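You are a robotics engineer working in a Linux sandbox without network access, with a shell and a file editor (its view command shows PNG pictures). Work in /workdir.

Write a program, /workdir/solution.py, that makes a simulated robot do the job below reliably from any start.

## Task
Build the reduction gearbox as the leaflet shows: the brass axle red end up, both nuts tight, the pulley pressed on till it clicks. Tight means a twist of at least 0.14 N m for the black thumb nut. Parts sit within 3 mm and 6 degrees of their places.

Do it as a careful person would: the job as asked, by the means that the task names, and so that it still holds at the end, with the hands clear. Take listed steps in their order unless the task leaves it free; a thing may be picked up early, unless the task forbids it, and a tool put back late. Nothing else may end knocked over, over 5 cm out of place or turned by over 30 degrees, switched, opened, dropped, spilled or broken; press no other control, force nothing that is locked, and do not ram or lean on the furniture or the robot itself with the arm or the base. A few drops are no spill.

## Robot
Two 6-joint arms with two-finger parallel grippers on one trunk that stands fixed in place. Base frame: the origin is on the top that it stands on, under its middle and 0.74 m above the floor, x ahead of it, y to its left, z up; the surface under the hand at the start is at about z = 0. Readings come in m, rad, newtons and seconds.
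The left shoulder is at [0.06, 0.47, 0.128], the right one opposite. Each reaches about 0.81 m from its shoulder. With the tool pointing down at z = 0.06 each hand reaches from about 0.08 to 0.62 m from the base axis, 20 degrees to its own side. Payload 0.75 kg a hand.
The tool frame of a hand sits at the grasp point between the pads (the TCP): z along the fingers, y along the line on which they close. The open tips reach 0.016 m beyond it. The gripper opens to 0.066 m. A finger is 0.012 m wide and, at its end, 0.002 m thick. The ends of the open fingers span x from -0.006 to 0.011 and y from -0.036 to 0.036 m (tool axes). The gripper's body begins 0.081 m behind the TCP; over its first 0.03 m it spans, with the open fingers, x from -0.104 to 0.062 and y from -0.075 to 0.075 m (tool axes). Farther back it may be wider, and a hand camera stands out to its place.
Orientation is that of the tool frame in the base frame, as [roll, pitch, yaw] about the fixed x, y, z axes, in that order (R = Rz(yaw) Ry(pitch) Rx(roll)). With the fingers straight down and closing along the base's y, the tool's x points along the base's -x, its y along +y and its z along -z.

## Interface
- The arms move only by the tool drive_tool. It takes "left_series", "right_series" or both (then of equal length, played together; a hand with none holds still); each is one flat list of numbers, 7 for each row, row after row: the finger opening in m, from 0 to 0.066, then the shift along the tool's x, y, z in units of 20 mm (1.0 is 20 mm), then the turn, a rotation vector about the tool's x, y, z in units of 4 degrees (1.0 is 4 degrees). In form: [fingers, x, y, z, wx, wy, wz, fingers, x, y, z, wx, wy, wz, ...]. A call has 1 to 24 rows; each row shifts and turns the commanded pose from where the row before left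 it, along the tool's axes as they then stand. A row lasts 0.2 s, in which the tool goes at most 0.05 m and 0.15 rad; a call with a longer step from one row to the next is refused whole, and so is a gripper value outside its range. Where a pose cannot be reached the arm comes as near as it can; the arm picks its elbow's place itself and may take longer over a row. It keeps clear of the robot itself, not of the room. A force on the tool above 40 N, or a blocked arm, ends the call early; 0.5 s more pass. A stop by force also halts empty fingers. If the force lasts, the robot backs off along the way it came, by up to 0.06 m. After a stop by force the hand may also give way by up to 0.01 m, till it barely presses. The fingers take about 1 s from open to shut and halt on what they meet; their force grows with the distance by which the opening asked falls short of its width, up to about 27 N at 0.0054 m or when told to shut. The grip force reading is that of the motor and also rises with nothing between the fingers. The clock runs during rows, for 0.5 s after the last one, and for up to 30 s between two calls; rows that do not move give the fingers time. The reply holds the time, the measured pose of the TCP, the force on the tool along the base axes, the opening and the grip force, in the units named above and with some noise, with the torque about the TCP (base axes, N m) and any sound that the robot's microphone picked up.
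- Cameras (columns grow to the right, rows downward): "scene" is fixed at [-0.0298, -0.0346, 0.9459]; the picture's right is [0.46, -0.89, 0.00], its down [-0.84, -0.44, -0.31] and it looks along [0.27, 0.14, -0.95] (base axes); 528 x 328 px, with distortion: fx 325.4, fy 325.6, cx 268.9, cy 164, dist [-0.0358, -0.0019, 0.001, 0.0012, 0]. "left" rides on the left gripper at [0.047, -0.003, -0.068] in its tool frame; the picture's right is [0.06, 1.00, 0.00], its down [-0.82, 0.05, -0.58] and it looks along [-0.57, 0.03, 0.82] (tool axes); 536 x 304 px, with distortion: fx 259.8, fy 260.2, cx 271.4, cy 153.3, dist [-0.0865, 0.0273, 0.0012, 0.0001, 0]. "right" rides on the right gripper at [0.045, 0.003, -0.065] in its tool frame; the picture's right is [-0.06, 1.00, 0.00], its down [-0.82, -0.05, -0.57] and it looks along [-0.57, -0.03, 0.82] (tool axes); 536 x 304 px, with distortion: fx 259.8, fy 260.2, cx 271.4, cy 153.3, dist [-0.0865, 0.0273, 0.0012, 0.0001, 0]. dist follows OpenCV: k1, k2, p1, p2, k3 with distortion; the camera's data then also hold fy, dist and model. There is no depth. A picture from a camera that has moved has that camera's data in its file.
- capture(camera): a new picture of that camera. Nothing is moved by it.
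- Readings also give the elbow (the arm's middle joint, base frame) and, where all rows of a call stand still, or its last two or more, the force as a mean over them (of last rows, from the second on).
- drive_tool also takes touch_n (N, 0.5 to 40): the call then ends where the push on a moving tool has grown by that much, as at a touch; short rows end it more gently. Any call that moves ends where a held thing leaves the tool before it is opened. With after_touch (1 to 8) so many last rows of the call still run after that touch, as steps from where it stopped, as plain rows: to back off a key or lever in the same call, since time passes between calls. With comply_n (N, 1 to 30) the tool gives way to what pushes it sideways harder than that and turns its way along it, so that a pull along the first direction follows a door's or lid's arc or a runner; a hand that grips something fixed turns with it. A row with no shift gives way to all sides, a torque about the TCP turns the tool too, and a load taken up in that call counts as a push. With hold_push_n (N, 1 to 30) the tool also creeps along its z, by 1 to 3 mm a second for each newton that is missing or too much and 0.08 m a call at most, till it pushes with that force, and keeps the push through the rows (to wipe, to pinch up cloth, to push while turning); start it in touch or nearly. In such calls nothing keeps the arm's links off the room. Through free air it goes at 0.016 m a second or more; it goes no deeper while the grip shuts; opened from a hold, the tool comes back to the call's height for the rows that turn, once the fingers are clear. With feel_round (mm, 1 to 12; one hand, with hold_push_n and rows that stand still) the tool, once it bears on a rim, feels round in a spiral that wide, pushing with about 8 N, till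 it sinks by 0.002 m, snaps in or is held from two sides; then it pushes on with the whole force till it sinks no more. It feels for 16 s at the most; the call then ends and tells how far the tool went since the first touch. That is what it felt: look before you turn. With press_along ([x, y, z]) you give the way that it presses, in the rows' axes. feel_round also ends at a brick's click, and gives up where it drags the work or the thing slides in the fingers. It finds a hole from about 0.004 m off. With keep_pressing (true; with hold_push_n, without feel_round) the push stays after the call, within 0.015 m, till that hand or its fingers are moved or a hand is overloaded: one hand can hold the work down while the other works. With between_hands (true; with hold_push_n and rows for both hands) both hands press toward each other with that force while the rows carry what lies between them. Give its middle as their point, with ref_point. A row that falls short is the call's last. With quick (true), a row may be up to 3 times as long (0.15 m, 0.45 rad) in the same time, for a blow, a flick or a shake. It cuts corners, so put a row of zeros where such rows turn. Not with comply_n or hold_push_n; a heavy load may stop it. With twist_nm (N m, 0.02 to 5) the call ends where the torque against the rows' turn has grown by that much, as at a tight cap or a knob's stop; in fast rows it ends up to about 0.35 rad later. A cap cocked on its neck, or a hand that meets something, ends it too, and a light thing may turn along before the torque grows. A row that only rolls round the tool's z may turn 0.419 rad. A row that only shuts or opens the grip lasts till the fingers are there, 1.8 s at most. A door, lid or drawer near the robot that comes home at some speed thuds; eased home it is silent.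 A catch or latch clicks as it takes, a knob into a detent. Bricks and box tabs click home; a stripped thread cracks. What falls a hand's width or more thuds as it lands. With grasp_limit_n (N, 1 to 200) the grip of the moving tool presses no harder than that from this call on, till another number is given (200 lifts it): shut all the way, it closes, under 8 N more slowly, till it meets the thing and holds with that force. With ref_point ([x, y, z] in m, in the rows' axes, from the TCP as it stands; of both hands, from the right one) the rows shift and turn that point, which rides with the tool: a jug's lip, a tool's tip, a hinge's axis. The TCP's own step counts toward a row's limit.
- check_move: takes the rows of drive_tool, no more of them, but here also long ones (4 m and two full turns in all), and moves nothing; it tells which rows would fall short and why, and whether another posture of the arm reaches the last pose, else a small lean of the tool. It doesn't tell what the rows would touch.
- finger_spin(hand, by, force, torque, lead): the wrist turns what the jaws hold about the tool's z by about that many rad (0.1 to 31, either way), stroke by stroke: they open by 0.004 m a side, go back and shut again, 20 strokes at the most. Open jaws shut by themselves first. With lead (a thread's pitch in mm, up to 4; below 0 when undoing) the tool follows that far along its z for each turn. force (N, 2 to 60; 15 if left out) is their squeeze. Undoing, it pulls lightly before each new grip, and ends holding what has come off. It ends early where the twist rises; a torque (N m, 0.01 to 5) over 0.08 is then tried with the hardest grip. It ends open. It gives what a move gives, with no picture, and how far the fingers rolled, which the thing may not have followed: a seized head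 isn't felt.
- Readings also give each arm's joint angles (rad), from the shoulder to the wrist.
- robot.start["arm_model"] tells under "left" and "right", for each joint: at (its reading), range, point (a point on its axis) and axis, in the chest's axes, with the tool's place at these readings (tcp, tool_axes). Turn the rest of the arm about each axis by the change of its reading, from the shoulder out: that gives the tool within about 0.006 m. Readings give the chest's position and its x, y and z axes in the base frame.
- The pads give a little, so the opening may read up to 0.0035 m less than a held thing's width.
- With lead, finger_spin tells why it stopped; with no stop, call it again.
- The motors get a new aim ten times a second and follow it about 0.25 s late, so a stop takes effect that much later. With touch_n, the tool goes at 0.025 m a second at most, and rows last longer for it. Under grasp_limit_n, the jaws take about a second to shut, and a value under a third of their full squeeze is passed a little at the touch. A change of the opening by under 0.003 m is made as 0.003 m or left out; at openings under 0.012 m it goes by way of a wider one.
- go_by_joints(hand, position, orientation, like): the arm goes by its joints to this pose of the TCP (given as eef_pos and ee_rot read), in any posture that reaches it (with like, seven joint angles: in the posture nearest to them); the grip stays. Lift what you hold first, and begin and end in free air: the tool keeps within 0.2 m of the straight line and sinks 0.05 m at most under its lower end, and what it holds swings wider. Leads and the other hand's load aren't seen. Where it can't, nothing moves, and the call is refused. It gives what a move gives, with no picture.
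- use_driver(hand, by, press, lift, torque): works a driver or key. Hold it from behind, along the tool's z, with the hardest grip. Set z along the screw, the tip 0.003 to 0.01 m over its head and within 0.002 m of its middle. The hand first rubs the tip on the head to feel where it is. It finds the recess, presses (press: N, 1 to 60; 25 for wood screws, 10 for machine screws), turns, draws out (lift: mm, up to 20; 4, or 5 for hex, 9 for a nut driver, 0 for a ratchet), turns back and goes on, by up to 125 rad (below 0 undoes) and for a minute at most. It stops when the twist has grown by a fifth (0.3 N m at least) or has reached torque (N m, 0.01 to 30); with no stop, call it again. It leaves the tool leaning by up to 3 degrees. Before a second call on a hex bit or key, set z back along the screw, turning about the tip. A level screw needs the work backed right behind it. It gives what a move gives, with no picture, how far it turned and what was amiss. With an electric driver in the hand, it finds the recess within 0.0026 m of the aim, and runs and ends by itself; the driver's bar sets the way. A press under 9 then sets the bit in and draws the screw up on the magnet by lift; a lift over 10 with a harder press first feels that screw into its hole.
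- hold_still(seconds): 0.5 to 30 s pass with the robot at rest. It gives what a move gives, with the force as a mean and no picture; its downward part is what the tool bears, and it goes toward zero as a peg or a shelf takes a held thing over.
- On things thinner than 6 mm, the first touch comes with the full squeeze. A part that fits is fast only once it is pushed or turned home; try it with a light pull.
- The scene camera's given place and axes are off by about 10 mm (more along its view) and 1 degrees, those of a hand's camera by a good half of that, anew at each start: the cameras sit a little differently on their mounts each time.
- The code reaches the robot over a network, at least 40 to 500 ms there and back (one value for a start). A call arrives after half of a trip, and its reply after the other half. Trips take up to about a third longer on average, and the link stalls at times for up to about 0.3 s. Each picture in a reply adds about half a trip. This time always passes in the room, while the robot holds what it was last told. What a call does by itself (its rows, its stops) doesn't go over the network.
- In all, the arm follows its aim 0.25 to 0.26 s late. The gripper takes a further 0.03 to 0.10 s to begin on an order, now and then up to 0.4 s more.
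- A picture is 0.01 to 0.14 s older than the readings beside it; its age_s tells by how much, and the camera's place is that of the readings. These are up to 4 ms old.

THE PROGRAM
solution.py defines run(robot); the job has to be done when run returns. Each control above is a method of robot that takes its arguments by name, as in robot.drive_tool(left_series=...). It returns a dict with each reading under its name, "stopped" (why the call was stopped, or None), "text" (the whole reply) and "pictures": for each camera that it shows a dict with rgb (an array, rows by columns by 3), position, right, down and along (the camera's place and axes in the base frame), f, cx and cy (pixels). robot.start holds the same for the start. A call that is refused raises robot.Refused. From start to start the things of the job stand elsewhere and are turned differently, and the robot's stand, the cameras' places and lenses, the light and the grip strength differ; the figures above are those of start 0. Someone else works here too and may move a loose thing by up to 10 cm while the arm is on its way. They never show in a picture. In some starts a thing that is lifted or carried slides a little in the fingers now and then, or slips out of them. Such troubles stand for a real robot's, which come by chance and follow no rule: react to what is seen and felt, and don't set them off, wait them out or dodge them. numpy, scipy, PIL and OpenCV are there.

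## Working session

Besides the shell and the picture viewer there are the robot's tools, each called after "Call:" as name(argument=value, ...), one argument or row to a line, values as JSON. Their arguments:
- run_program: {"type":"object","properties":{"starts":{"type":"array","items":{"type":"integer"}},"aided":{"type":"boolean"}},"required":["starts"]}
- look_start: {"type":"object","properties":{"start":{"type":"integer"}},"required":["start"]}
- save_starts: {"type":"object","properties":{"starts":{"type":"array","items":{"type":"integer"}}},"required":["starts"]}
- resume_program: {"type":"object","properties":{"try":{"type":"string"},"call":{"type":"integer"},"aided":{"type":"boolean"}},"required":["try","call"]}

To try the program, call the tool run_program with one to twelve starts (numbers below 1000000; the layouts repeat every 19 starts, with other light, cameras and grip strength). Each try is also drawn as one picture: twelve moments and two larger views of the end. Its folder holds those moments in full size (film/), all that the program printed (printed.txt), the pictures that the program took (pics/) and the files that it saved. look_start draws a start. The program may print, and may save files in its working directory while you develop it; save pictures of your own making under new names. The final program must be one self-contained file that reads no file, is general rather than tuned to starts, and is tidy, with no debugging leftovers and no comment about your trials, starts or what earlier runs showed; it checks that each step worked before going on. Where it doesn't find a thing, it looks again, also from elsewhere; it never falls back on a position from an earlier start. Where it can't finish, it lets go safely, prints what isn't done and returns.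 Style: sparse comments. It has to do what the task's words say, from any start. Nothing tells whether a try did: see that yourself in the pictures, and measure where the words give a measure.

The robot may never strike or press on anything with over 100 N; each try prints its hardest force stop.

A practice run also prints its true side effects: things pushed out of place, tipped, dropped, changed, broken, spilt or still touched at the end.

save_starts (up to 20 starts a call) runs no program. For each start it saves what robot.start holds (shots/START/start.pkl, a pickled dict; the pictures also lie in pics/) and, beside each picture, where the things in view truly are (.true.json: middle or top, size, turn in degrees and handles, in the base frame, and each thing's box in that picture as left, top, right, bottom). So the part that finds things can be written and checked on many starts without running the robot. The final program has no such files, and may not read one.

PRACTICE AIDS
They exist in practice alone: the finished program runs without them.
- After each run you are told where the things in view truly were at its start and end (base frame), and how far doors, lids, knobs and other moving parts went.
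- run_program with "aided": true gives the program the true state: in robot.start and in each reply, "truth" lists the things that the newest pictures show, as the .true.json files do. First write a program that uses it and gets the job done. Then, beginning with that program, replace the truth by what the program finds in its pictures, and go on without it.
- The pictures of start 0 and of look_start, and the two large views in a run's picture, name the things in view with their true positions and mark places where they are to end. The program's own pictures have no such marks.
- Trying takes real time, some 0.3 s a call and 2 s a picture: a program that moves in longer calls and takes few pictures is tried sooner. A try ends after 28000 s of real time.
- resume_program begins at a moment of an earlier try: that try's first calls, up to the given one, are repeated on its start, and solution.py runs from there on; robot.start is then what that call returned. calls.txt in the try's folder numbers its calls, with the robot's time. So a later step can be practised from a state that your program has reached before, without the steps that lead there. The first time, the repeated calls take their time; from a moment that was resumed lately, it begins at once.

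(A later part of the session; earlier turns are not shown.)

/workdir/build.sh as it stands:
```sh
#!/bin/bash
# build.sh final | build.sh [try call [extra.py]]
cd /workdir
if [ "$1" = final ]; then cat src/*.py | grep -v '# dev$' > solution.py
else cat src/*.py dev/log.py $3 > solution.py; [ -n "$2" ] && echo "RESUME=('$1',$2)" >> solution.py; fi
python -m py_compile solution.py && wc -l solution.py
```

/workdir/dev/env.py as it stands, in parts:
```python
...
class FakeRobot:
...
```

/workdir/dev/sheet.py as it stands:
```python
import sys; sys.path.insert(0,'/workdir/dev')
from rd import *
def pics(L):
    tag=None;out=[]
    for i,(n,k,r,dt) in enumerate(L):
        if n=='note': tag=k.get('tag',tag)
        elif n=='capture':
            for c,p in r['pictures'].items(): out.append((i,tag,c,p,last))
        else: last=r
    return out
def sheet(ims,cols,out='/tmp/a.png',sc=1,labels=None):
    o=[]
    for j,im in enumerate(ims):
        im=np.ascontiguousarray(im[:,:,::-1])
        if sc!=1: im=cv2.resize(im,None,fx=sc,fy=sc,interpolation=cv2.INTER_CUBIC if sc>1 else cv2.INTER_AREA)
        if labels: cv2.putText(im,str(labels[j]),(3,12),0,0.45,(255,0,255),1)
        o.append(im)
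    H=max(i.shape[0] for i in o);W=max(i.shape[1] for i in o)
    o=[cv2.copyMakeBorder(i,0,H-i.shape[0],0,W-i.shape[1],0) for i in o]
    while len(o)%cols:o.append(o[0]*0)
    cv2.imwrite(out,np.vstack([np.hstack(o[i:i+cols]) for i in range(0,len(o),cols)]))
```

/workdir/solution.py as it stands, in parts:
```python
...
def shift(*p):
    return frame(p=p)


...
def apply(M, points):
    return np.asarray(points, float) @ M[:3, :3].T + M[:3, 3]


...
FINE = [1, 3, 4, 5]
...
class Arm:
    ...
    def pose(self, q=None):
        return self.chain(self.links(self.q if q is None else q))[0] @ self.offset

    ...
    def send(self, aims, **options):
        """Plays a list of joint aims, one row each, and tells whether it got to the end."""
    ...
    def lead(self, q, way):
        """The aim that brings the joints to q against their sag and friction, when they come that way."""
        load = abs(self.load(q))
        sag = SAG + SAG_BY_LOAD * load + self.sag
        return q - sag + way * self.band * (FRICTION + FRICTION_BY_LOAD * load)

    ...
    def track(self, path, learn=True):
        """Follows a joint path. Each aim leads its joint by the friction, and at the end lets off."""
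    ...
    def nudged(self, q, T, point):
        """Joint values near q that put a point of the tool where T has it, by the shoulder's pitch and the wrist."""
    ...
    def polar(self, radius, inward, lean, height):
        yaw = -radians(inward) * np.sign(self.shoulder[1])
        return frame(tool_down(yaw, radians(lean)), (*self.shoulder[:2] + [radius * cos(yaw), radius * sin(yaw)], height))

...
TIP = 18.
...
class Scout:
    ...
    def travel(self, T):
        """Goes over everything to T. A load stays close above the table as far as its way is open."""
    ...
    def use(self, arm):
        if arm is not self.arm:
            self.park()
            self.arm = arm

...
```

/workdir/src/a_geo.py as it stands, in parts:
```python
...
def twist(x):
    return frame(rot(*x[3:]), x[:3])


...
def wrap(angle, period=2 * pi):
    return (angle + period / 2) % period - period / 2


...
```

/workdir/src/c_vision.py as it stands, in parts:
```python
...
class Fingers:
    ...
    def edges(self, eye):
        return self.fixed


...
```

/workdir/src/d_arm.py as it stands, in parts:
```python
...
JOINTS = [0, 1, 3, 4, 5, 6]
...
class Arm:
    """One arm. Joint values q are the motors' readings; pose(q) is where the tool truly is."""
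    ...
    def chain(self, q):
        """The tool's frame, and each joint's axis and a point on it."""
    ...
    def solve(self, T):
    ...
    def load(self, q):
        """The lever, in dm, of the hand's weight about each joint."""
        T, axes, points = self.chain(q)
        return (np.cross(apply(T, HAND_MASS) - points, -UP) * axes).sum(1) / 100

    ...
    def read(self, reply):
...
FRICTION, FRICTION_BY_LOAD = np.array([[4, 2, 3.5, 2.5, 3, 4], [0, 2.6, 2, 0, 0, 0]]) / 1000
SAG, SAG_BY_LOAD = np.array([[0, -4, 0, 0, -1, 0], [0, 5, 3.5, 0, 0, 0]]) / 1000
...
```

```bash
cd /workdir && cat > dev/t_edges.py <<'E'
import sys,pickle; exec(open('/workdir/dev/env.py').read())
def collect(run):
    f=open(f'/workdir/runs/{run}/log.pkl','rb'); L=[]
    while True:
        try: e=pickle.load(f)
        except EOFError: break
        if L: e[2]['pictures']=None
        L.append(e)
    st=load(run+'/')[0][2] if 0 else L[0][2]
    R=FakeRobot(st); arms={s:Arm(R,s) for s in('left','right')}; out=[]
    for i,(n,k,r,dt) in enumerate(L[1:],1):
        if n=='go_by_joints':
            a=arms[k['hand']]; a.aim=np.array(k['like'])[JOINTS]*a.signs; a.read(r)
        if n!='drive_tool': continue
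        side='left' if 'left_series' in k else 'right'; a=arms[side]; T=a.chain(a.aim)[0]; aims=[a.aim]
        for row in np.reshape(k[side+'_series'],(-1,7)):
            T=T@twist(np.r_[row[1:4]*20,row[4:]*radians(4)]); q=a.solve(T); q[5]=aims[-1][5]+wrap(q[5]-aims[-1][5]); aims.append(q)
        q0=a.q.copy(); a.read(r); bad=bool(r['stopped']) or 'out of reach' in r['text']; a.aim=a.q.copy() if bad else aims[-1]
        out.append(dict(i=i,side=side,q0=q0,aims=np.array(aims),q1=a.q.copy(),load=a.load(a.q),bad=bad,opts=[x for x in k if 'series' not in x],gap=a.gap,z=a.chain(a.q)[0][2,3],force=a.force))
    return out
runs=[f'028_start{s}' for s in (0,2,4,9)]+[f'026_start{s}' for s in (0,2,4,9)]+[f'025_start{s}' for s in (1,3,5,7,8,10,12,13)]
pickle.dump({r:collect(r) for r in runs},open('/workdir/dev/edges.pkl','wb'))
E
time python dev/t_edges.py
cat > /tmp/e2.py <<'E'
import pickle; exec(open('/workdir/dev/env.py').read())
D=pickle.load(open('/workdir/dev/edges.pkl','rb'))
for run in list(D)[:4]+list(D)[8:12]:
  for side in('left','right'):
    rows=[d for d in D[run] if d['side']==side and not d['bad'] and not d['opts'] and len(d['aims'])>=4 and d['z']>45]
    if len(rows)<40: continue
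    print(run,side,len(rows))
    for j in range(6):
        s=f' j{j}'
        for lo,hi in((0,0.02),(0.02,0.06),(0.06,9)):
          for w in(-1,1):
            e=[]
            for d in rows:
                A=d['aims'][:,j]; way=np.sign(np.round(A[-2]-A[-1],4))
                steps=[x for x in abs(np.diff(A[:-1])) if x>1e-5]
                if way!=w or not steps or not lo<steps[-1]<=hi or abs(d['q1'][j]-d['q0'][j])<0.002: continue
                l=abs(d['load'][j]); e.append((A[-2]-d['q1'][j]+SAG[j]+SAG_BY_LOAD[j]*l-w*(FRICTION[j]+FRICTION_BY_LOAD[j]*l))*1e3)
            s+=f' |{w:+d} n{len(e):3d} '+(f'{np.median(e):5.1f}±{1.48*np.median(abs(e-np.median(e))):3.1f}' if e else '         ')
        print(s)
E
python /tmp/e2.py
```

```text
028_start0 left 218
 j0 |-1 n 27  -2.1±3.2 |+1 n 31   1.8±1.7 |-1 n 10   1.8±2.6 |+1 n  2   1.4±4.5 |-1 n  7   0.4±2.6 |+1 n 13   1.0±5.2
 j1 |-1 n 52   1.7±3.5 |+1 n 42  -3.0±3.7 |-1 n 18   2.1±2.3 |+1 n 30  -2.2±5.5 |-1 n  4   2.2±1.4 |+1 n 13  -2.8±3.3
 j2 |-1 n 29   4.5±4.3 |+1 n 28  -0.2±5.0 |-1 n 45   3.9±4.9 |+1 n 36   0.3±5.8 |-1 n 18   5.7±8.4 |+1 n 10   3.8±7.8
 j3 |-1 n 47  -0.8±2.3 |+1 n 51  -0.9±3.9 |-1 n  8  -2.0±2.4 |+1 n  9   2.0±2.9 |-1 n  2  -8.4±3.7 |+1 n  1  -4.6±0.0
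 j4 |-1 n 23  -3.5±3.7 |+1 n 36  -1.9±5.0 |-1 n 47  -4.2±5.9 |+1 n 57  -1.3±3.6 |-1 n  8  -0.5±5.1 |+1 n  7  -1.9±2.4
 j5 |-1 n 53  -1.9±3.3 |+1 n 44   0.8±3.1 |-1 n  9  -4.4±4.1 |+1 n  7   3.1±1.1 |-1 n 16  -4.8±3.8 |+1 n 20   2.3±2.8
028_start0 right 298
 j0 |-1 n 35  -2.2±4.9 |+1 n 41   0.0±3.8 |-1 n  5  -5.5±8.2 |+1 n 13   0.5±5.2 |-1 n 13  -4.8±7.9 |+1 n 10  -0.5±7.1
 j1 |-1 n 46   3.0±10.2 |+1 n 43  -2.7±5.9 |-1 n 17   1.8±7.4 |+1 n 35  -2.4±5.6 |-1 n  6  -3.1±3.4 |+1 n  9  -4.3±5.9
 j2 |-1 n 35   5.1±8.2 |+1 n 30  -1.0±4.2 |-1 n 38   0.8±7.6 |+1 n 32   1.6±4.6 |-1 n 15   1.0±2.8 |+1 n  6   0.8±1.4
 j3 |-1 n 67   1.9±3.4 |+1 n 57   0.2±3.5 |-1 n  5   0.0±3.1 |+1 n  6   1.5±1.8 |-1 n  1  13.0±0.0 |+1 n  0          
 j4 |-1 n 40   1.3±4.7 |+1 n 58   0.1±3.3 |-1 n 32  -0.4±5.4 |+1 n 37   0.1±5.0 |-1 n  5  -0.5±2.0 |+1 n  4   2.8±4.3
 j5 |-1 n 41   2.9±4.6 |+1 n 33   1.1±5.6 |-1 n  5  -1.3±3.2 |+1 n  9  -4.9±4.1 |-1 n 33  -0.8±5.9 |+1 n 48  55.9±85.0
028_start4 left 229
 j0 |-1 n 30  -0.8±1.7 |+1 n 22  -0.2±1.9 |-1 n  8   2.9±1.2 |+1 n  9  -0.1±4.2 |-1 n  9   1.5±4.0 |+1 n 10  -0.7±2.5
 j1 |-1 n 49   2.2±3.0 |+1 n 33  -1.9±3.6 |-1 n 13   2.3±2.3 |+1 n 31  -3.0±4.3 |-1 n  3  -0.3±1.8 |+1 n 15  -1.7±6.5
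 j2 |-1 n 18   4.7±4.6 |+1 n 38  -0.8±4.2 |-1 n 46   3.3±6.4 |+1 n 32  -1.4±4.3 |-1 n 18   3.2±7.1 |+1 n  3  -2.4±4.5
 j3 |-1 n 52  -1.6±3.4 |+1 n 46  -1.2±2.1 |-1 n  8  -2.1±2.6 |+1 n 13   2.3±2.1 |-1 n  0           |+1 n  0          
 j4 |-1 n 40  -2.2±4.7 |+1 n 35  -2.7±5.9 |-1 n 37  -4.1±3.6 |+1 n 53  -2.2±4.6 |-1 n  2  -3.7±2.9 |+1 n  7  -4.7±8.9
 j5 |-1 n 35  -0.2±2.5 |+1 n 38   0.1±2.8 |-1 n  4  -4.3±3.8 |+1 n  8  -0.4±2.3 |-1 n 29  -3.6±3.7 |+1 n 19   2.8±2.1
028_start4 right 228
 j0 |-1 n 26  -0.6±3.8 |+1 n 34   0.5±1.7 |-1 n  3  -0.9±5.7 |+1 n  8  -0.4±3.9 |-1 n  9  -2.1±4.8 |+1 n  5  -5.1±2.3
 j1 |-1 n 47   7.2±8.4 |+1 n 33  -1.2±8.7 |-1 n 17   4.5±9.1 |+1 n 31   4.4±9.3 |-1 n  0           |+1 n  5  -3.5±5.2
 j2 |-1 n 28   6.3±5.8 |+1 n 33  -2.3±6.1 |-1 n 30   3.2±5.3 |+1 n 25  -2.1±5.8 |-1 n  8   5.7±5.9 |+1 n  1  42.2±0.0
 j3 |-1 n 55  -0.4±2.9 |+1 n 42   0.6±2.8 |-1 n  2  -3.2±1.4 |+1 n  1  -5.7±0.0 |-1 n  0           |+1 n  0          
 j4 |-1 n 41   1.7±4.6 |+1 n 56   0.2±4.4 |-1 n 22   1.7±5.8 |+1 n 32   0.8±4.8 |-1 n  1   0.4±0.0 |+1 n  5   3.1±4.0
 j5 |-1 n 31   1.3±3.0 |+1 n 29   7.6±7.9 |-1 n  2  -0.0±0.6 |+1 n  5   6.1±8.0 |-1 n 29  -2.5±5.3 |+1 n 40 215.1±251.8
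028_start9 left 359
 j0 |-1 n 36  -0.7±1.8 |+1 n 47   0.2±2.0 |-1 n 21  -0.1±3.2 |+1 n 12  -0.5±4.7 |-1 n  9   2.9±3.8 |+1 n  7   0.7±2.5
 j1 |-1 n 72   3.4±5.1 |+1 n 74  -2.9±4.6 |-1 n 18   0.7±3.8 |+1 n 43  -1.9±5.5 |-1 n  5   1.8±5.4 |+1 n  8  -3.0±3.3
 j2 |-1 n 58   4.5±5.4 |+1 n 51  -2.8±4.8 |-1 n 51   4.8±5.7 |+1 n 43  -1.2±4.6 |-1 n 11   1.6±7.6 |+1 n  3  -3.7±4.1
 j3 |-1 n 75  -0.5±2.8 |+1 n 75  -0.8±2.3 |-1 n  4   0.1±3.0 |+1 n  4   1.9±2.5 |-1 n  0           |+1 n  0          
 j4 |-1 n 53  -0.2±3.7 |+1 n 80  -1.4±5.0 |-1 n 56  -0.2±4.7 |+1 n 58   0.4±4.5 |-1 n  3   1.5±2.4 |+1 n  5   1.7±1.9
 j5 |-1 n 58   0.7±4.4 |+1 n 54  -0.0±5.6 |-1 n  6   0.1±4.6 |+1 n  8   2.9±5.6 |-1 n 35  -1.9±5.0 |+1 n 43  12.5±21.8
028_start9 right 119
 j0 |-1 n 14  -0.4±2.0 |+1 n 11   0.9±1.9 |-1 n  2   1.0±5.6 |+1 n 11   1.0±3.6 |-1 n  9  -4.4±2.1 |+1 n 10  -1.4±4.2
 j1 |-1 n 22   3.6±3.7 |+1 n 15  -6.1±4.8 |-1 n  1   3.2±0.0 |+1 n 19  -2.7±6.5 |-1 n  1   0.6±0.0 |+1 n  9  -1.1±2.0
 j2 |-1 n 13   3.9±6.1 |+1 n 12  -2.7±3.7 |-1 n 17  -0.3±5.1 |+1 n 10   0.7±4.6 |-1 n 15   2.8±7.8 |+1 n  1   7.3±0.0
 j3 |-1 n 23   0.9±1.9 |+1 n 22  -1.1±1.6 |-1 n  4  -0.6±1.9 |+1 n  4  -1.7±1.0 |-1 n  0           |+1 n  0          
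 j4 |-1 n 18   0.5±4.1 |+1 n 23  -1.5±3.2 |-1 n  8  -1.1±1.9 |+1 n 19  -2.3±4.0 |-1 n  2  -0.3±2.5 |+1 n  2  -4.7±5.0
 j5 |-1 n 13   2.0±2.8 |+1 n 17  -0.5±2.5 |-1 n  2   1.2±3.1 |+1 n  1   6.2±0.0 |-1 n 14  -1.6±3.9 |+1 n 19 113.6±168.1
025_start1 left 310
 j0 |-1 n 27  -2.9±3.7 |+1 n 27  -2.9±3.0 |-1 n  8  -3.1±3.4 |+1 n  8  -4.7±3.3 |-1 n  7   2.3±3.1 |+1 n 11  -2.2±7.1
 j1 |-1 n 53  -0.1±4.5 |+1 n 89  -5.0±3.4 |-1 n  9   1.3±2.5 |+1 n 34  -3.9±4.1 |-1 n  7  -2.0±2.7 |+1 n 10  -3.4±6.3
 j2 |-1 n 46   9.7±4.8 |+1 n106   4.1±4.7 |-1 n 38   6.4±6.4 |+1 n 36   2.6±3.6 |-1 n 17   5.3±12.6 |+1 n  7   0.4±4.0
 j3 |-1 n 52   0.3±2.9 |+1 n 63  -0.6±2.5 |-1 n  3  -1.2±1.0 |+1 n  1   3.8±0.0 |-1 n  1  -0.9±0.0 |+1 n  1   3.3±0.0
 j4 |-1 n118  -7.1±5.3 |+1 n 41  -5.8±6.5 |-1 n 48  -5.6±7.2 |+1 n 54  -5.1±4.0 |-1 n  2  -1.5±4.7 |+1 n  7  -5.2±4.5
 j5 |-1 n 42  -3.8±3.1 |+1 n 46  -3.9±2.7 |-1 n 10  -3.6±4.1 |+1 n  2  -7.7±0.9 |-1 n 19  -9.0±2.3 |+1 n 30  -1.9±6.9
025_start1 right 170
 j0 |-1 n 21   0.2±2.4 |+1 n  7   2.7±1.3 |-1 n  6   2.8±2.1 |+1 n 10  -2.8±3.1 |-1 n  8   1.8±4.7 |+1 n 10  -1.4±3.5
 j1 |-1 n 27   6.2±13.2 |+1 n 30  -2.1±3.9 |-1 n  8  16.9±5.9 |+1 n 16   0.0±8.8 |-1 n  0           |+1 n 10  12.0±11.6
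 j2 |-1 n 20   3.8±7.5 |+1 n 39  -0.2±7.1 |-1 n 13   1.6±9.7 |+1 n  6   0.2±1.1 |-1 n 17   4.4±5.2 |+1 n  5   4.4±4.7
 j3 |-1 n 21   1.4±1.9 |+1 n 32  -1.5±2.8 |-1 n  5  -1.7±1.9 |+1 n  6   2.6±2.2 |-1 n  0           |+1 n  0          
 j4 |-1 n 43  -3.5±4.1 |+1 n 38  -1.5±3.0 |-1 n 12  -0.2±5.0 |+1 n 15  -2.3±4.9 |-1 n  0           |+1 n  2  -1.5±2.6
 j5 |-1 n 11   0.8±4.2 |+1 n 12  -1.8±2.3 |-1 n  6   0.0±2.5 |+1 n  6  -1.8±0.8 |-1 n 14   1.3±2.9 |+1 n 60 282.1±5.6
025_start3 left 244
 j0 |-1 n 26   0.3±2.3 |+1 n 32  -0.9±2.7 |-1 n  8   2.1±4.9 |+1 n  5  -0.3±3.8 |-1 n  9   0.7±6.4 |+1 n  9  -0.3±3.7
 j1 |-1 n 42   2.5±3.4 |+1 n 94  -0.2±2.8 |-1 n 14   1.4±2.0 |+1 n 23  -0.9±3.7 |-1 n  1  -0.7±0.0 |+1 n 11   0.1±7.5
 j2 |-1 n 33   0.3±5.8 |+1 n 83  -1.8±3.9 |-1 n 38  -0.1±5.5 |+1 n 35  -2.2±5.6 |-1 n 14   2.3±9.9 |+1 n  3  -3.2±6.6
 j3 |-1 n 55   0.2±1.9 |+1 n 66  -1.2±2.1 |-1 n  6  -3.1±1.0 |+1 n  0           |-1 n  0           |+1 n  0          
 j4 |-1 n 88  -1.1±3.7 |+1 n 34  -2.5±6.2 |-1 n 44  -3.0±4.7 |+1 n 44  -0.9±5.5 |-1 n  2  -3.9±7.7 |+1 n  8  -7.2±2.6
 j5 |-1 n 35  -1.3±2.7 |+1 n 53  -0.6±3.8 |-1 n  4  -1.3±2.3 |+1 n  2   0.6±4.9 |-1 n 20  -1.0±1.7 |+1 n 17   2.3±4.9
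025_start3 right 183
 j0 |-1 n 16  -1.3±1.4 |+1 n 16   1.4±1.3 |-1 n  2  -1.1±0.4 |+1 n  7  -1.6±3.4 |-1 n  7  -0.1±2.7 |+1 n  5  -2.2±0.8
 j1 |-1 n 28   3.7±2.8 |+1 n 66  -1.6±2.6 |-1 n  2   4.9±1.7 |+1 n 19   0.7±4.9 |-1 n  1   2.9±0.0 |+1 n  4  -1.6±3.3
 j2 |-1 n 24   1.1±6.5 |+1 n 75   1.1±4.9 |-1 n 25  -0.1±6.9 |+1 n 15  -1.4±2.7 |-1 n 11  -1.5±5.0 |+1 n  2   1.1±8.9
 j3 |-1 n 34  -0.2±2.5 |+1 n 57  -2.8±2.2 |-1 n  7  -0.2±2.8 |+1 n  4   0.5±0.8 |-1 n  0           |+1 n  0          
 j4 |-1 n 93  -0.4±4.8 |+1 n 27   0.4±4.9 |-1 n 18  -1.5±3.6 |+1 n 23   2.1±7.3 |-1 n  3   2.1±2.4 |+1 n  5   3.8±4.7
 j5 |-1 n 54   2.9±2.5 |+1 n 37   1.8±2.7 |-1 n  9   1.6±2.4 |+1 n  4   2.9±2.0 |-1 n  7   0.8±2.0 |+1 n  4   3.7±3.4
025_start5 left 274
 j0 |-1 n 21  -2.6±1.8 |+1 n 37  -0.4±1.8 |-1 n  6  -1.7±1.6 |+1 n  4  -0.7±3.1 |-1 n  9   0.1±2.8 |+1 n 10  -1.0±5.0
 j1 |-1 n 65   2.7±3.9 |+1 n104  -1.7±2.8 |-1 n  9   1.6±1.5 |+1 n 19   0.4±4.0 |-1 n  4   1.2±1.3 |+1 n  9   0.3±3.8
 j2 |-1 n 43  -2.9±4.1 |+1 n102  -2.1±3.8 |-1 n 36  -2.3±7.6 |+1 n 29  -3.0±5.1 |-1 n 11  -1.3±6.0 |+1 n  4   2.8±3.7
 j3 |-1 n 50   1.2±2.4 |+1 n 56  -0.9±1.8 |-1 n  8  -1.9±1.0 |+1 n  6   0.6±1.0 |-1 n  0           |+1 n  0          
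 j4 |-1 n 99  -0.4±5.8 |+1 n 40   2.3±4.3 |-1 n 48   0.4±4.0 |+1 n 43   1.7±4.3 |-1 n  1   0.8±0.0 |+1 n  8   1.2±3.6
 j5 |-1 n 48  -1.7±3.7 |+1 n 43  -3.8±2.7 |-1 n  5  -4.0±1.2 |+1 n  4  -1.7±2.9 |-1 n 21  -4.7±3.6 |+1 n 18  -2.0±3.6
025_start5 right 50
 j0 |-1 n  4  -0.2±3.1 |+1 n  5  -0.4±2.1 |-1 n  1  -8.7±0.0 |+1 n  5   1.1±2.8 |-1 n  7   3.7±7.3 |+1 n  5  -2.1±2.3
 j1 |-1 n 14   4.4±3.1 |+1 n 10  -5.1±2.9 |-1 n  0           |+1 n  9  -3.3±3.9 |-1 n  0           |+1 n  5  -5.7±2.7
 j2 |-1 n 10  -0.8±4.9 |+1 n 15  -6.4±4.0 |-1 n 10   3.7±5.5 |+1 n  4  -4.0±2.1 |-1 n  8   5.6±5.9 |+1 n  0          
 j3 |-1 n 12   0.0±3.1 |+1 n 13  -2.4±1.8 |-1 n  2  -0.1±1.1 |+1 n  2   2.1±2.5 |-1 n  0           |+1 n  0          
 j4 |-1 n 15   4.9±4.2 |+1 n 13  -1.7±3.9 |-1 n  6   2.8±1.5 |+1 n 15  -1.6±2.6 |-1 n  0           |+1 n  0          
 j5 |-1 n 12   2.1±4.4 |+1 n 11   0.4±3.8 |-1 n  2  -0.4±1.1 |+1 n  0           |-1 n  6  -5.6±4.3 |+1 n  3   5.2±3.9
025_start7 left 252
 j0 |-1 n 23  -0.6±2.6 |+1 n 31   3.7±2.1 |-1 n  8   1.0±2.4 |+1 n  4   2.2±1.3 |-1 n  5  -0.7±3.7 |+1 n  8   3.5±2.6
 j1 |-1 n 53   4.5±2.2 |+1 n 95  -0.1±2.3 |-1 n 10   3.7±2.0 |+1 n 20  -0.4±2.7 |-1 n  5   4.8±2.1 |+1 n  9  -0.6±2.5
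 j2 |-1 n 42  -2.0±3.1 |+1 n106  -5.9±5.0 |-1 n 31  -0.9±4.0 |+1 n 32  -3.8±4.0 |-1 n 13  -1.1±6.0 |+1 n  5  -0.7±1.8
 j3 |-1 n 47   0.7±1.8 |+1 n 64  -0.6±2.4 |-1 n  9  -3.0±2.9 |+1 n  0           |-1 n  0           |+1 n  0          
 j4 |-1 n104   1.3±2.8 |+1 n 34  -4.4±3.8 |-1 n 51  -1.6±3.8 |+1 n 43  -3.2±4.5 |-1 n  0           |+1 n  7  -2.0±3.4
 j5 |-1 n 45  -0.7±2.2 |+1 n 40  -0.0±2.7 |-1 n  2  -5.2±0.1 |+1 n  2  -1.5±0.9 |-1 n 22  -3.2±0.9 |+1 n 22   3.0±2.7
025_start7 right 42
 j0 |-1 n  5  -1.1±1.5 |+1 n  5  -0.7±1.3 |-1 n  1   2.1±0.0 |+1 n  4   0.5±1.3 |-1 n  7   0.0±1.0 |+1 n  5  -2.6±2.9
 j1 |-1 n 11   4.4±2.0 |+1 n 10  -0.6±0.7 |-1 n  1 -15.7±0.0 |+1 n 10  -1.8±5.3 |-1 n  0           |+1 n  3  -0.7±0.4
 j2 |-1 n  5   5.2±0.9 |+1 n 13  -2.9±3.4 |-1 n  6   3.7±4.1 |+1 n  5   4.6±3.2 |-1 n  6   0.8±2.5 |+1 n  0          
 j3 |-1 n 12   0.7±3.0 |+1 n 10   1.4±3.9 |-1 n  1  -4.0±0.0 |+1 n  1   1.8±0.0 |-1 n  0           |+1 n  0          
 j4 |-1 n 18  -2.2±3.2 |+1 n 11  -4.1±2.7 |-1 n  4  -2.4±0.9 |+1 n  8  -5.0±2.1 |-1 n  0           |+1 n  0          
 j5 |-1 n  8   0.3±2.9 |+1 n 10  -0.5±5.3 |-1 n  1   1.2±0.0 |+1 n  0           |-1 n  7   1.9±1.6 |+1 n  4   4.8±2.5
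real	0m6.189s
user	0m5.859s
sys	0m0.355s
```

```bash
cd /workdir && cat > /tmp/e3.py <<'E'
import pickle,sys; exec(open('/workdir/dev/env.py').read())
D=pickle.load(open('/workdir/dev/edges.pkl','rb'))
run,side,a,b=sys.argv[1],sys.argv[2],int(sys.argv[3]),int(sys.argv[4])
for d in D[run]:
    if d['side']!=side or not a<=d['i']<=b: continue
    A=d['aims']
    print(d['i'],f"{len(A)-1:2d} z{d['z']:4.0f}",'S' if d['bad'] else ' ',' |'.join(f"{(A[-2,j]-d['q1'][j])*1e3:5.1f} {(A[-1,j]-d['q1'][j])*1e3:5.1f} d{(d['q1'][j]-d['q0'][j])*1e3:+5.0f}" for j in range(6)))
E
python /tmp/e3.py 028_start9 left 195 262
```

```text
195 18 z 129     4.9   0.9 d +262 | -4.9 -13.2 d  +85 |-20.2 -12.2 d -101 | -3.0  -1.7 d -255 |  4.5   1.3 d +187 |  7.2   3.8 d+1871
197 10 z 129     8.5   4.9 d +599 | -4.7   0.3 d -617 | -4.4 -12.5 d +650 |  1.5  -0.2 d +146 | -3.0  -6.3 d   -5 |  4.9   1.4 d +417
198  3 z 126    10.1   6.2 d   +0 |  2.1  -2.5 d   +7 | -6.4 -14.2 d   +4 | -0.5  -0.5 d   +0 | -1.8   0.5 d  -15 | -1.3   1.9 d   -1
200  1 z 126     6.6   6.6 d   -0 | -2.5  -2.5 d   +0 |-13.6 -13.6 d   -1 | -4.0  -4.0 d   +4 |  1.0   1.0 d   -0 |  1.9   1.9 d   +0
201  8 z  82     0.8   5.1 d  -42 | -2.4  -6.8 d  +53 | -4.6 -11.8 d +122 | -4.3  -2.6 d  -13 |  0.9   2.7 d -176 |  2.6   5.8 d  -25
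203  7 z  50     5.7   5.7 d   -0 | -5.1  -9.0 d  +78 | -5.7 -12.4 d  +64 | -5.8  -3.7 d  -10 |  2.6   3.9 d -139 |  5.9   3.1 d  +26
205  3 z  46     6.2   6.2 d   -0 | -4.0  -7.3 d   +9 | -3.4 -10.0 d   +7 | -5.9  -3.5 d   -3 |  5.1   6.3 d  -24 |  7.2   4.6 d   +2
206  3 z  47     4.4   4.4 d   +1 | -5.4  -5.4 d   -0 |-10.5 -10.5 d   -0 |  1.1   1.1 d   -3 |  4.4   3.2 d   +7 | -2.1   0.7 d   +2
208  1 z  46     4.4   4.4 d   -0 | -5.8  -5.8 d   +0 |-10.4 -10.4 d   -0 | -3.9  -3.9 d   +5 |  3.6   3.6 d   -0 |  0.7   0.7 d   +0
209  8 z  81     4.7   4.7 d   +0 | -8.2  -4.9 d  -86 |-20.2 -13.0 d  -66 |  3.3   0.7 d   +7 |  6.2   5.0 d +149 | -2.3   0.5 d  -19
211  7 z 154     0.7   0.7 d   +4 |-12.0  -9.0 d -104 |-17.3  -9.4 d -188 |  2.5  -0.6 d  +10 |  5.7   4.4 d +289 | -5.4  -2.1 d  -33
212 21 z 157    -4.1   0.2 d -823 | -6.7 -12.9 d +623 |-21.7 -13.8 d -647 |  3.6   0.4 d +120 |  5.0   3.7 d -195 | -5.9  -2.0 d-2262
213  3 z 144    -3.5   1.5 d   -4 | -6.5 -13.9 d  +13 | -6.0 -14.0 d  +29 |  0.4  -3.0 d   +4 | -2.9  -1.7 d  -33 | -0.3   3.9 d   -7
215  8 z  95    -2.6   2.5 d   -3 | -7.3 -15.1 d  +51 | -0.7  -8.3 d +102 |  3.5   0.5 d   +1 | -5.7  -3.6 d -163 |  2.2   2.2 d   +0
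217  3 z  84     4.0  -1.1 d   +5 | -8.9 -16.6 d  +16 |  0.0  -8.3 d  +17 |  0.9   0.9 d   -1 | -0.7   2.1 d  -35 |  0.2  -3.3 d   +7
219  3 z  83     0.4   0.4 d   +0 |-16.1 -16.1 d   -0 | -9.4  -9.4 d   -0 |  4.3   7.6 d  -13 |  2.7   0.4 d   +6 |  0.2  -2.6 d   +3
220  3 z  84     0.2   0.2 d   +0 |-15.2 -15.2 d   -1 | -9.5  -9.5 d   +0 | -0.6  -3.9 d  +11 |  0.1   0.1 d   +0 | -3.2  -0.4 d   -2
221  3 z  83     0.8   0.8 d   -0 |-16.1 -16.1 d   +0 | -9.7  -9.7 d   +0 |  1.1   4.4 d   -9 | -0.9  -0.9 d   +1 | -0.8  -3.6 d   +4
222  3 z  84     0.6   0.6 d   +0 |-15.7 -15.7 d   +0 | -9.2  -9.2 d   -0 |  8.1   4.8 d   +0 | -2.5  -0.2 d   -1 | -6.8  -4.0 d   +0
223  3 z  75     0.7   0.7 d   -0 | -6.2  -6.2 d  +20 | -5.9  -5.9 d   +0 |  3.8   3.8 d   +4 |  2.0   2.0 d   -9 | -6.8  -6.8 d   +0
224  3 z  71     1.3   1.3 d   -1 | -6.6  -6.6 d   +9 | -6.7  -6.7 d   +1 |  2.5   2.5 d   +1 |  2.9   2.9 d   -5 |  2.0   2.0 d   -9
225  3 z  66     0.7   0.7 d   -0 |-10.3 -10.3 d  +13 | -4.6  -4.6 d   -1 | -0.1  -0.1 d   -0 | -3.2  -3.2 d   +0 |  4.6   4.6 d   +2
226  3 z  66     0.7   0.7 d   -0 |  1.6   1.6 d   +0 | -5.4  -5.4 d   -0 |  3.4   3.4 d   -0 | -6.9  -6.9 d   -0 |  1.5   1.5 d   +3
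227  1 z  66     0.7   0.6 d   -0 |  1.5 -16.2 d   +0 | -4.3  -8.0 d   -1 |  3.4  -0.6 d   -0 | -8.4  -1.1 d   +2 |  1.5  -0.9 d   +0
228  1 z  66     1.1   1.1 d   -0 |-16.5 -16.5 d   +0 | -7.2  -7.2 d   -1 | -0.4  -0.4 d   -0 | -7.4  -7.4 d   +6 | -0.9  -0.9 d   +0
229  7 z 100     1.1   1.1 d   -1 |-32.7 -25.2 d  -40 |-13.0  -4.3 d  -68 |  2.7   2.7 d   -3 | -1.3  -3.6 d +116 | -5.0  -5.0 d   +4
230  1 z 100     1.0   1.0 d   +0 |-24.6 -24.6 d   -1 | -4.7  -4.7 d   +0 | -0.4  -0.4 d   +3 | -2.2  -2.2 d   -1 | -5.0  -5.0 d   +0
231  5 z 129     0.7   0.7 d   -0 |-28.4 -19.3 d  -30 |-17.3  -9.2 d  -56 |  0.5   0.5 d   -1 |  4.2   2.5 d  +84 | -3.0  -3.0 d   +2
232 18 z 129     4.5  -0.2 d +246 | -7.5 -16.5 d  +84 |-19.6 -11.6 d -110 | -1.0   2.2 d -264 |  7.8   5.5 d +177 |  3.0   0.2 d+1857
234 22 z 129     7.4   2.9 d +171 |-19.4 -13.6 d -747 | -2.7 -11.7 d +822 |  2.8  -0.0 d +276 |  1.9   5.0 d -267 | -2.6   0.4 d-1873
235  3 z 129     9.2   4.3 d   +0 |-21.3 -14.9 d   +0 | -0.4  -9.2 d   +0 | -0.5  -0.5 d   +0 | -1.5   1.3 d   +0 |  0.8   0.8 d   +0
237  1 z 129     3.8   3.8 d   +0 |-14.6 -14.6 d   -0 | -9.1  -9.1 d   -0 |  1.2   1.2 d   -2 |  1.2   1.2 d   +0 |  0.8   0.8 d   +0
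238  7 z  97     7.7   2.4 d   +5 | -6.1 -13.3 d  +87 | -1.6 -10.4 d  +50 |  2.2  -0.5 d   +2 | -4.3  -1.2 d -138 |  6.6   3.8 d   -2
240  8 z  56     3.3   3.3 d   -0 | -1.5  -8.7 d  +89 | -3.3 -11.4 d  +88 | -2.6  -2.6 d   +3 | -2.2   1.5 d -184 |  9.9   6.5 d   -2
242  3 z  51     3.5   3.5 d   -0 |  1.6  -6.1 d  +12 | -4.9 -12.6 d  +10 | -3.9  -1.3 d   -1 | -5.1  -1.5 d  -19 |  5.8   1.7 d   +7
243  3 z  50     2.2   2.2 d   +0 | -2.7 -11.1 d   +5 |-11.0 -11.0 d   -0 |  1.1   1.1 d   -2 | -2.4   1.7 d   -8 | -7.0  -3.3 d   +2
245  1 z  50     1.8   1.8 d   +0 |-11.4 -11.4 d   +0 |-10.3 -10.3 d   -1 |  2.9   2.9 d   -2 |  1.0   1.0 d   +1 | -5.3  -5.3 d   +2
246  8 z  85    -0.5  -0.5 d   +3 |-14.2  -5.8 d  -85 |-19.0 -11.2 d  -68 | -2.1   0.7 d   -2 |  4.6   0.6 d +148 | -1.7  -5.4 d  +10
248 11 z  83    -2.0   3.2 d -360 |-12.0 -24.0 d +500 | -9.1  -1.3 d -549 | -3.1  -0.5 d   +7 | -3.9  -8.0 d  +63 |  2.2   4.7 d   -7
249  7 z 158     2.9   2.9 d   +0 |-23.0 -12.4 d  -89 |-19.1 -12.2 d -149 |  2.5   5.1 d   -7 |  1.9  -1.0 d +232 | -2.2  -3.9 d   +9
250  6 z 156    -5.3  -0.1 d  -61 | -9.2 -19.7 d +207 |-17.6 -10.0 d -274 |  0.9   2.8 d   -7 |  1.4  -2.0 d  +63 | -4.4  -2.8 d   -2
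251  3 z 144    -6.3  -0.7 d   -1 | -8.7 -19.1 d   +6 | -4.1 -11.5 d  +32 |  2.9   2.9 d   -0 | -3.4  -0.0 d  -39 | -0.6   1.3 d   -5
253  8 z  94    -2.0   3.9 d   -5 |-10.9 -21.3 d  +47 | -4.0 -11.0 d +106 |  5.2   3.4 d   +2 | -0.2   2.9 d -157 |  0.3  -1.3 d   +4
255  3 z  86     1.3  -4.1 d  +11 | -9.7 -19.6 d  +10 |  0.3  -6.6 d  +10 | -0.7   1.2 d   +0 | -8.4  -5.9 d  -13 | -0.8  -2.4 d   +3
257  3 z  86    -0.7  -0.7 d   -0 |-20.0 -20.0 d   +0 | -8.9  -8.9 d   +0 |  2.3   4.5 d  -17 | -4.4  -0.9 d   -3 | -2.6  -4.2 d  +12
258  3 z  86    -0.6  -0.6 d   -0 |-20.0 -20.0 d   -0 | -9.7  -9.7 d   +1 |  6.4   4.2 d   +1 |  5.3   1.8 d   -3 | -6.2  -4.6 d   +0
259  3 z  86    -1.2  -1.2 d   +0 |-20.2 -20.2 d   +0 | -8.5  -8.5 d   -0 |  7.1   5.0 d   +0 |  3.8   0.3 d   -0 | -6.9  -5.3 d   +0
260  3 z  86    -1.0  -1.0 d   -0 |-20.0 -20.0 d   -0 | -8.6  -8.6 d   -0 |  6.8   4.6 d   +0 |  3.8   0.3 d   +0 | -6.6  -5.0 d   +0
261  3 z  77    -1.5  -1.5 d   +1 | -6.0  -6.0 d  +20 | -3.9  -3.9 d   -1 |  6.2   6.2 d   +0 | -1.4  -1.4 d   -7 | -6.5  -6.5 d   +0
262  3 z  72    -0.7  -0.7 d   -0 | -9.4  -9.4 d  +11 | -6.8  -6.8 d   +2 |  6.2   6.2 d   -1 |  4.0   4.0 d   -0 | -5.5  -5.5 d   +0
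```

```bash
cd /workdir && ls runs/028_start4 | grep ck_ | head -2; cat > dev/x_fine.py <<'E'
def main(job):
    rng=np.random.default_rng(1); out=[]; tips=np.array([0,0,TIP+10])
    for arm in job.arms[::-1]:
        job.use(arm)
        for spot in ((330,40,0,150),(500,50,8,160)):
            job.travel(arm.polar(*spot)); T0=arm.pose()
            for n in range(96):
                kind='ABCDEFGH'[n%8]
                T=shift(*rng.uniform(-1.5,1.5,2),rng.uniform(-1,1))@T0
                q0=arm.q.copy(); q=arm.nudged(arm.q,T,tips); way=np.zeros(6); way[FINE]=np.sign(q-q0)[FINE]
                w=way*[0,0,0,1,1,1]; c=arm.lead(q,0); l=arm.lead(q,way); f=np.array([0,0,0,1,1,1.]); f1=np.array([0,1,0,1,1,1.])
                if kind=='A': aims=None; arm.track([q],False)
                if kind=='B': aims=[l-w*k*1e-3 for k in (18,18,12,6,0,0)]+[c]
                if kind=='C': aims=[l-w*k*1e-3 for k in (24,24,0,0)]+[c]
                if kind=='D': aims=[c+way*k*1e-3 for k in (20,-17,14,-11,8,-5,2,0)]
                if kind=='E': aims=[c+way*k*1e-3 for k in (16,16,-13,-13,10,10,-8,-8,6,6,-4,-4,0)]
                if kind=='F': aims=[c+way*k*1e-3*(-1)**k for k in range(20,-1,-1)]
                if kind=='G': aims=[l-way*k*1e-3 for k in (20,20,16,12,9,6,4,2,0,0)]+[c]
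                if kind=='H': aims=[c+way*k*1e-3 for k in (-30,22,-15,9,-4,0)]
                if aims is not None: arm.send(aims)
                out.append((arm.side,spot,kind,q0,q,arm.q.copy(),apply(arm.pose(),tips)-apply(T,tips)))
    _pk.dump(out,open('fine.pkl','wb'))
E
./build.sh 028_start4 $(ls runs/028_start4 | grep ck_ | head -1 | cut -c4-7 | sed 's/^0*//') dev/x_fine.py; tail -1 solution.py
```

```text
ck_0074_step.pkl
ck_0133_step.pkl
2059 solution.py
RESUME=('028_start4',74)
```

Call:
resume_program(
  try="028_start4",
  call=74,
  aided=true,
)

```text
start 4: the program ran to its end; ended at 1105 s after 391 calls; force stops 0; side effects: none; picture: runs/030_start4/film.png
truly, at the start (base frame, m): gearbox bed middle [0.275, -0.046, 0.041], turned -96.0 degrees; pinion motor middle [0.101, 0.159, 0.018], turned 140.0 degrees; white nylon gear middle [0.138, 0.053, 0.008], turned 68.0 degrees; yellow nylon gear middle [0.292, 0.112, 0.008], turned 75.0 degrees; green nylon gear middle [0.407, 0.093, 0.007], turned -84.0 degrees; bridge plate middle [0.365, -0.05, 0.015], turned -90.0 degrees; black thumb nut middle [0.232, -0.34, 0.006], turned 106.0 degrees; black thumb nut middle [0.084, -0.279, 0.006], turned 177.0 degrees; output pulley middle [0.335, -0.193, 0.007], turned 59.0 degrees; leaflet middle [0.584, -0.02, 0.133], turned -90.0 degrees; tall spacer middle [0.295, -0.385, 0.014], turned -90.0 degrees; brass thumb nut middle [0.36, -0.384, 0.008], turned -90.0 degrees; long battery cell middle [0.223, -0.415, 0.012], turned -90.0 degrees; long battery cell middle [0.177, -0.415, 0.012], turned -90.0 degrees; drive wheel middle [0.315, -0.51, 0.03], turned 90.0 degrees
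truly, at the end (base frame, m): gearbox bed middle [0.275, -0.046, 0.041], turned -96.0 degrees; pinion motor middle [0.101, 0.159, 0.018], turned 140.0 degrees; white nylon gear middle [0.138, 0.053, 0.008], turned 68.0 degrees; yellow nylon gear middle [0.292, 0.112, 0.008], turned 75.0 degrees; green nylon gear middle [0.407, 0.093, 0.007], turned -84.0 degrees; bridge plate middle [0.365, -0.05, 0.015], turned -90.0 degrees; black thumb nut middle [0.232, -0.34, 0.006], turned 106.0 degrees; black thumb nut middle [0.084, -0.279, 0.006], turned 177.0 degrees; output pulley middle [0.335, -0.193, 0.007], turned 59.0 degrees; leaflet middle [0.584, -0.02, 0.133], turned -90.0 degrees; tall spacer middle [0.295, -0.385, 0.014], turned -90.0 degrees; brass thumb nut middle [0.36, -0.44, 0.008], turned -90.0 degrees; long battery cell middle [0.223, -0.415, 0.012], turned -90.0 degrees; long battery cell middle [0.177, -0.415, 0.012], turned -90.0 degrees; drive wheel middle [0.315, -0.51, 0.03], turned 90.0 degrees
......................................................................................................................................................................................................................................................................................................................................................................................................................................................................................................................................................................................................................................................................................................................................................................................................................................................................................................................................................................................................................................................................................................................................................................................................................................................................................................................................................................................................................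......................................................................................................................................
```

```bash
cd /workdir && cat > /tmp/f.py <<'E'
import pickle,numpy as np,sys
np.set_printoptions(suppress=True,linewidth=200,precision=1)
O=pickle.load(open(sys.argv[1],'rb'))
for k in sorted({o[2] for o in O}):
    s=k
    for key in dict.fromkeys((o[0],o[1]) for o in O):
        R=[o for o in O if o[2]==k and (o[0],o[1])==key]
        e=np.array([(o[5]-o[4])*1e3 for o in R])[:,[1,3,4]]; m=np.array([o[6] for o in R])
        s+=f' | {e.mean(0)}±{e.std(0)} {np.sqrt((m[:,:2]**2).sum(1).mean()):.2f}'
    R=[o for o in O if o[2]==k]; e=np.array([(o[5]-o[4])*1e3*np.sign(o[4]-o[3]) for o in R])[:,[1,3,4]]
    print(s,' over',e.mean(0))
E
python /tmp/f.py runs/030_start4/fine.pkl
```

```text
A | [ 2.3 -2.  -5.3]±[2.5 2.7 2.5] 1.22 | [ 4.2 -2.2 -6.2]±[3.2 2.4 2.6] 1.59 | [2.3 0.4 0.6]±[2.9 1.  2.3] 0.96 | [ 4.3 -1.3 -3.3]±[3.2 2.  3.3] 1.05  over [-3.2 -0.6 -2.4]
B | [ 0.2 -0.1 -5.7]±[1.8 1.7 3.8] 1.42 | [ 3.1 -2.1 -6. ]±[2.8 1.1 2.7] 1.68 | [ 6.  -0.4  3.7]±[3.9 1.8 3.1] 1.16 | [ 2.8 -1.2 -4.2]±[3.1 1.9 1.9] 1.30  over [ 0.3 -0.  -1.7]
C | [ 3.  -0.5 -5.3]±[2.3 1.3 2.7] 1.39 | [ 2.2 -2.4 -4.9]±[2.2 1.3 4. ] 1.33 | [ 3.5 -0.2  3. ]±[3.2 2.  2.4] 1.04 | [ 2.6 -1.9 -3.8]±[2.4 1.4 2.5] 1.21  over [-0.4 -0.  -3.3]
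D | [ 2.  -0.1 -3.4]±[1.9 1.4 3. ] 1.05 | [ 2.2 -2.6 -4. ]±[1.7 1.3 3.3] 1.43 | [3.1 0.3 2.7]±[3.3 1.5 2.8] 0.86 | [ 2.9 -1.4 -0.7]±[2.2 1.8 2.6] 0.92  over [-1.1 -0.3 -1.2]
E | [ 2.2  0.1 -5. ]±[2.1 1.4 4.6] 1.52 | [ 2.6 -1.5 -4.2]±[3.  2.5 3.4] 1.42 | [4.7 0.3 2.6]±[3.7 1.7 3. ] 1.37 | [ 3.3 -1.4 -1.2]±[2.2 1.9 3.8] 1.12  over [-1.2 -0.6 -1.7]
F | [ 1.9  0.7 -5.5]±[2.4 1.6 3. ] 1.69 | [ 2.8 -2.  -3.8]±[2.  0.8 3.8] 1.64 | [5.4 0.3 2. ]±[2.7 1.3 1.8] 1.72 | [ 1.9 -1.3 -1.2]±[1.4 1.7 2.7] 1.05  over [-1.4  0.  -0.9]
G | [ 2.4 -0.9 -6.1]±[2.3 2.5 3.3] 1.32 | [ 2.1 -2.1 -5.5]±[2.2 1.7 3.6] 1.29 | [ 4.9 -0.   2.1]±[4.2 2.  2.8] 1.21 | [ 2.4 -1.  -4.6]±[2.3 1.9 4.2] 1.49  over [-0.9  0.3 -1.4]
H | [ 4.3 -0.5 -3.7]±[1.8 1.9 2.9] 1.16 | [ 5.7 -2.5 -3.8]±[4.9 1.4 2.7] 1.14 | [ 5.4 -0.2  2.4]±[4.  1.4 2.5] 0.98 | [ 6.2 -2.1 -4.4]±[5. 2. 5.] 1.29  over [-5.1  0.1 -1. ]
```

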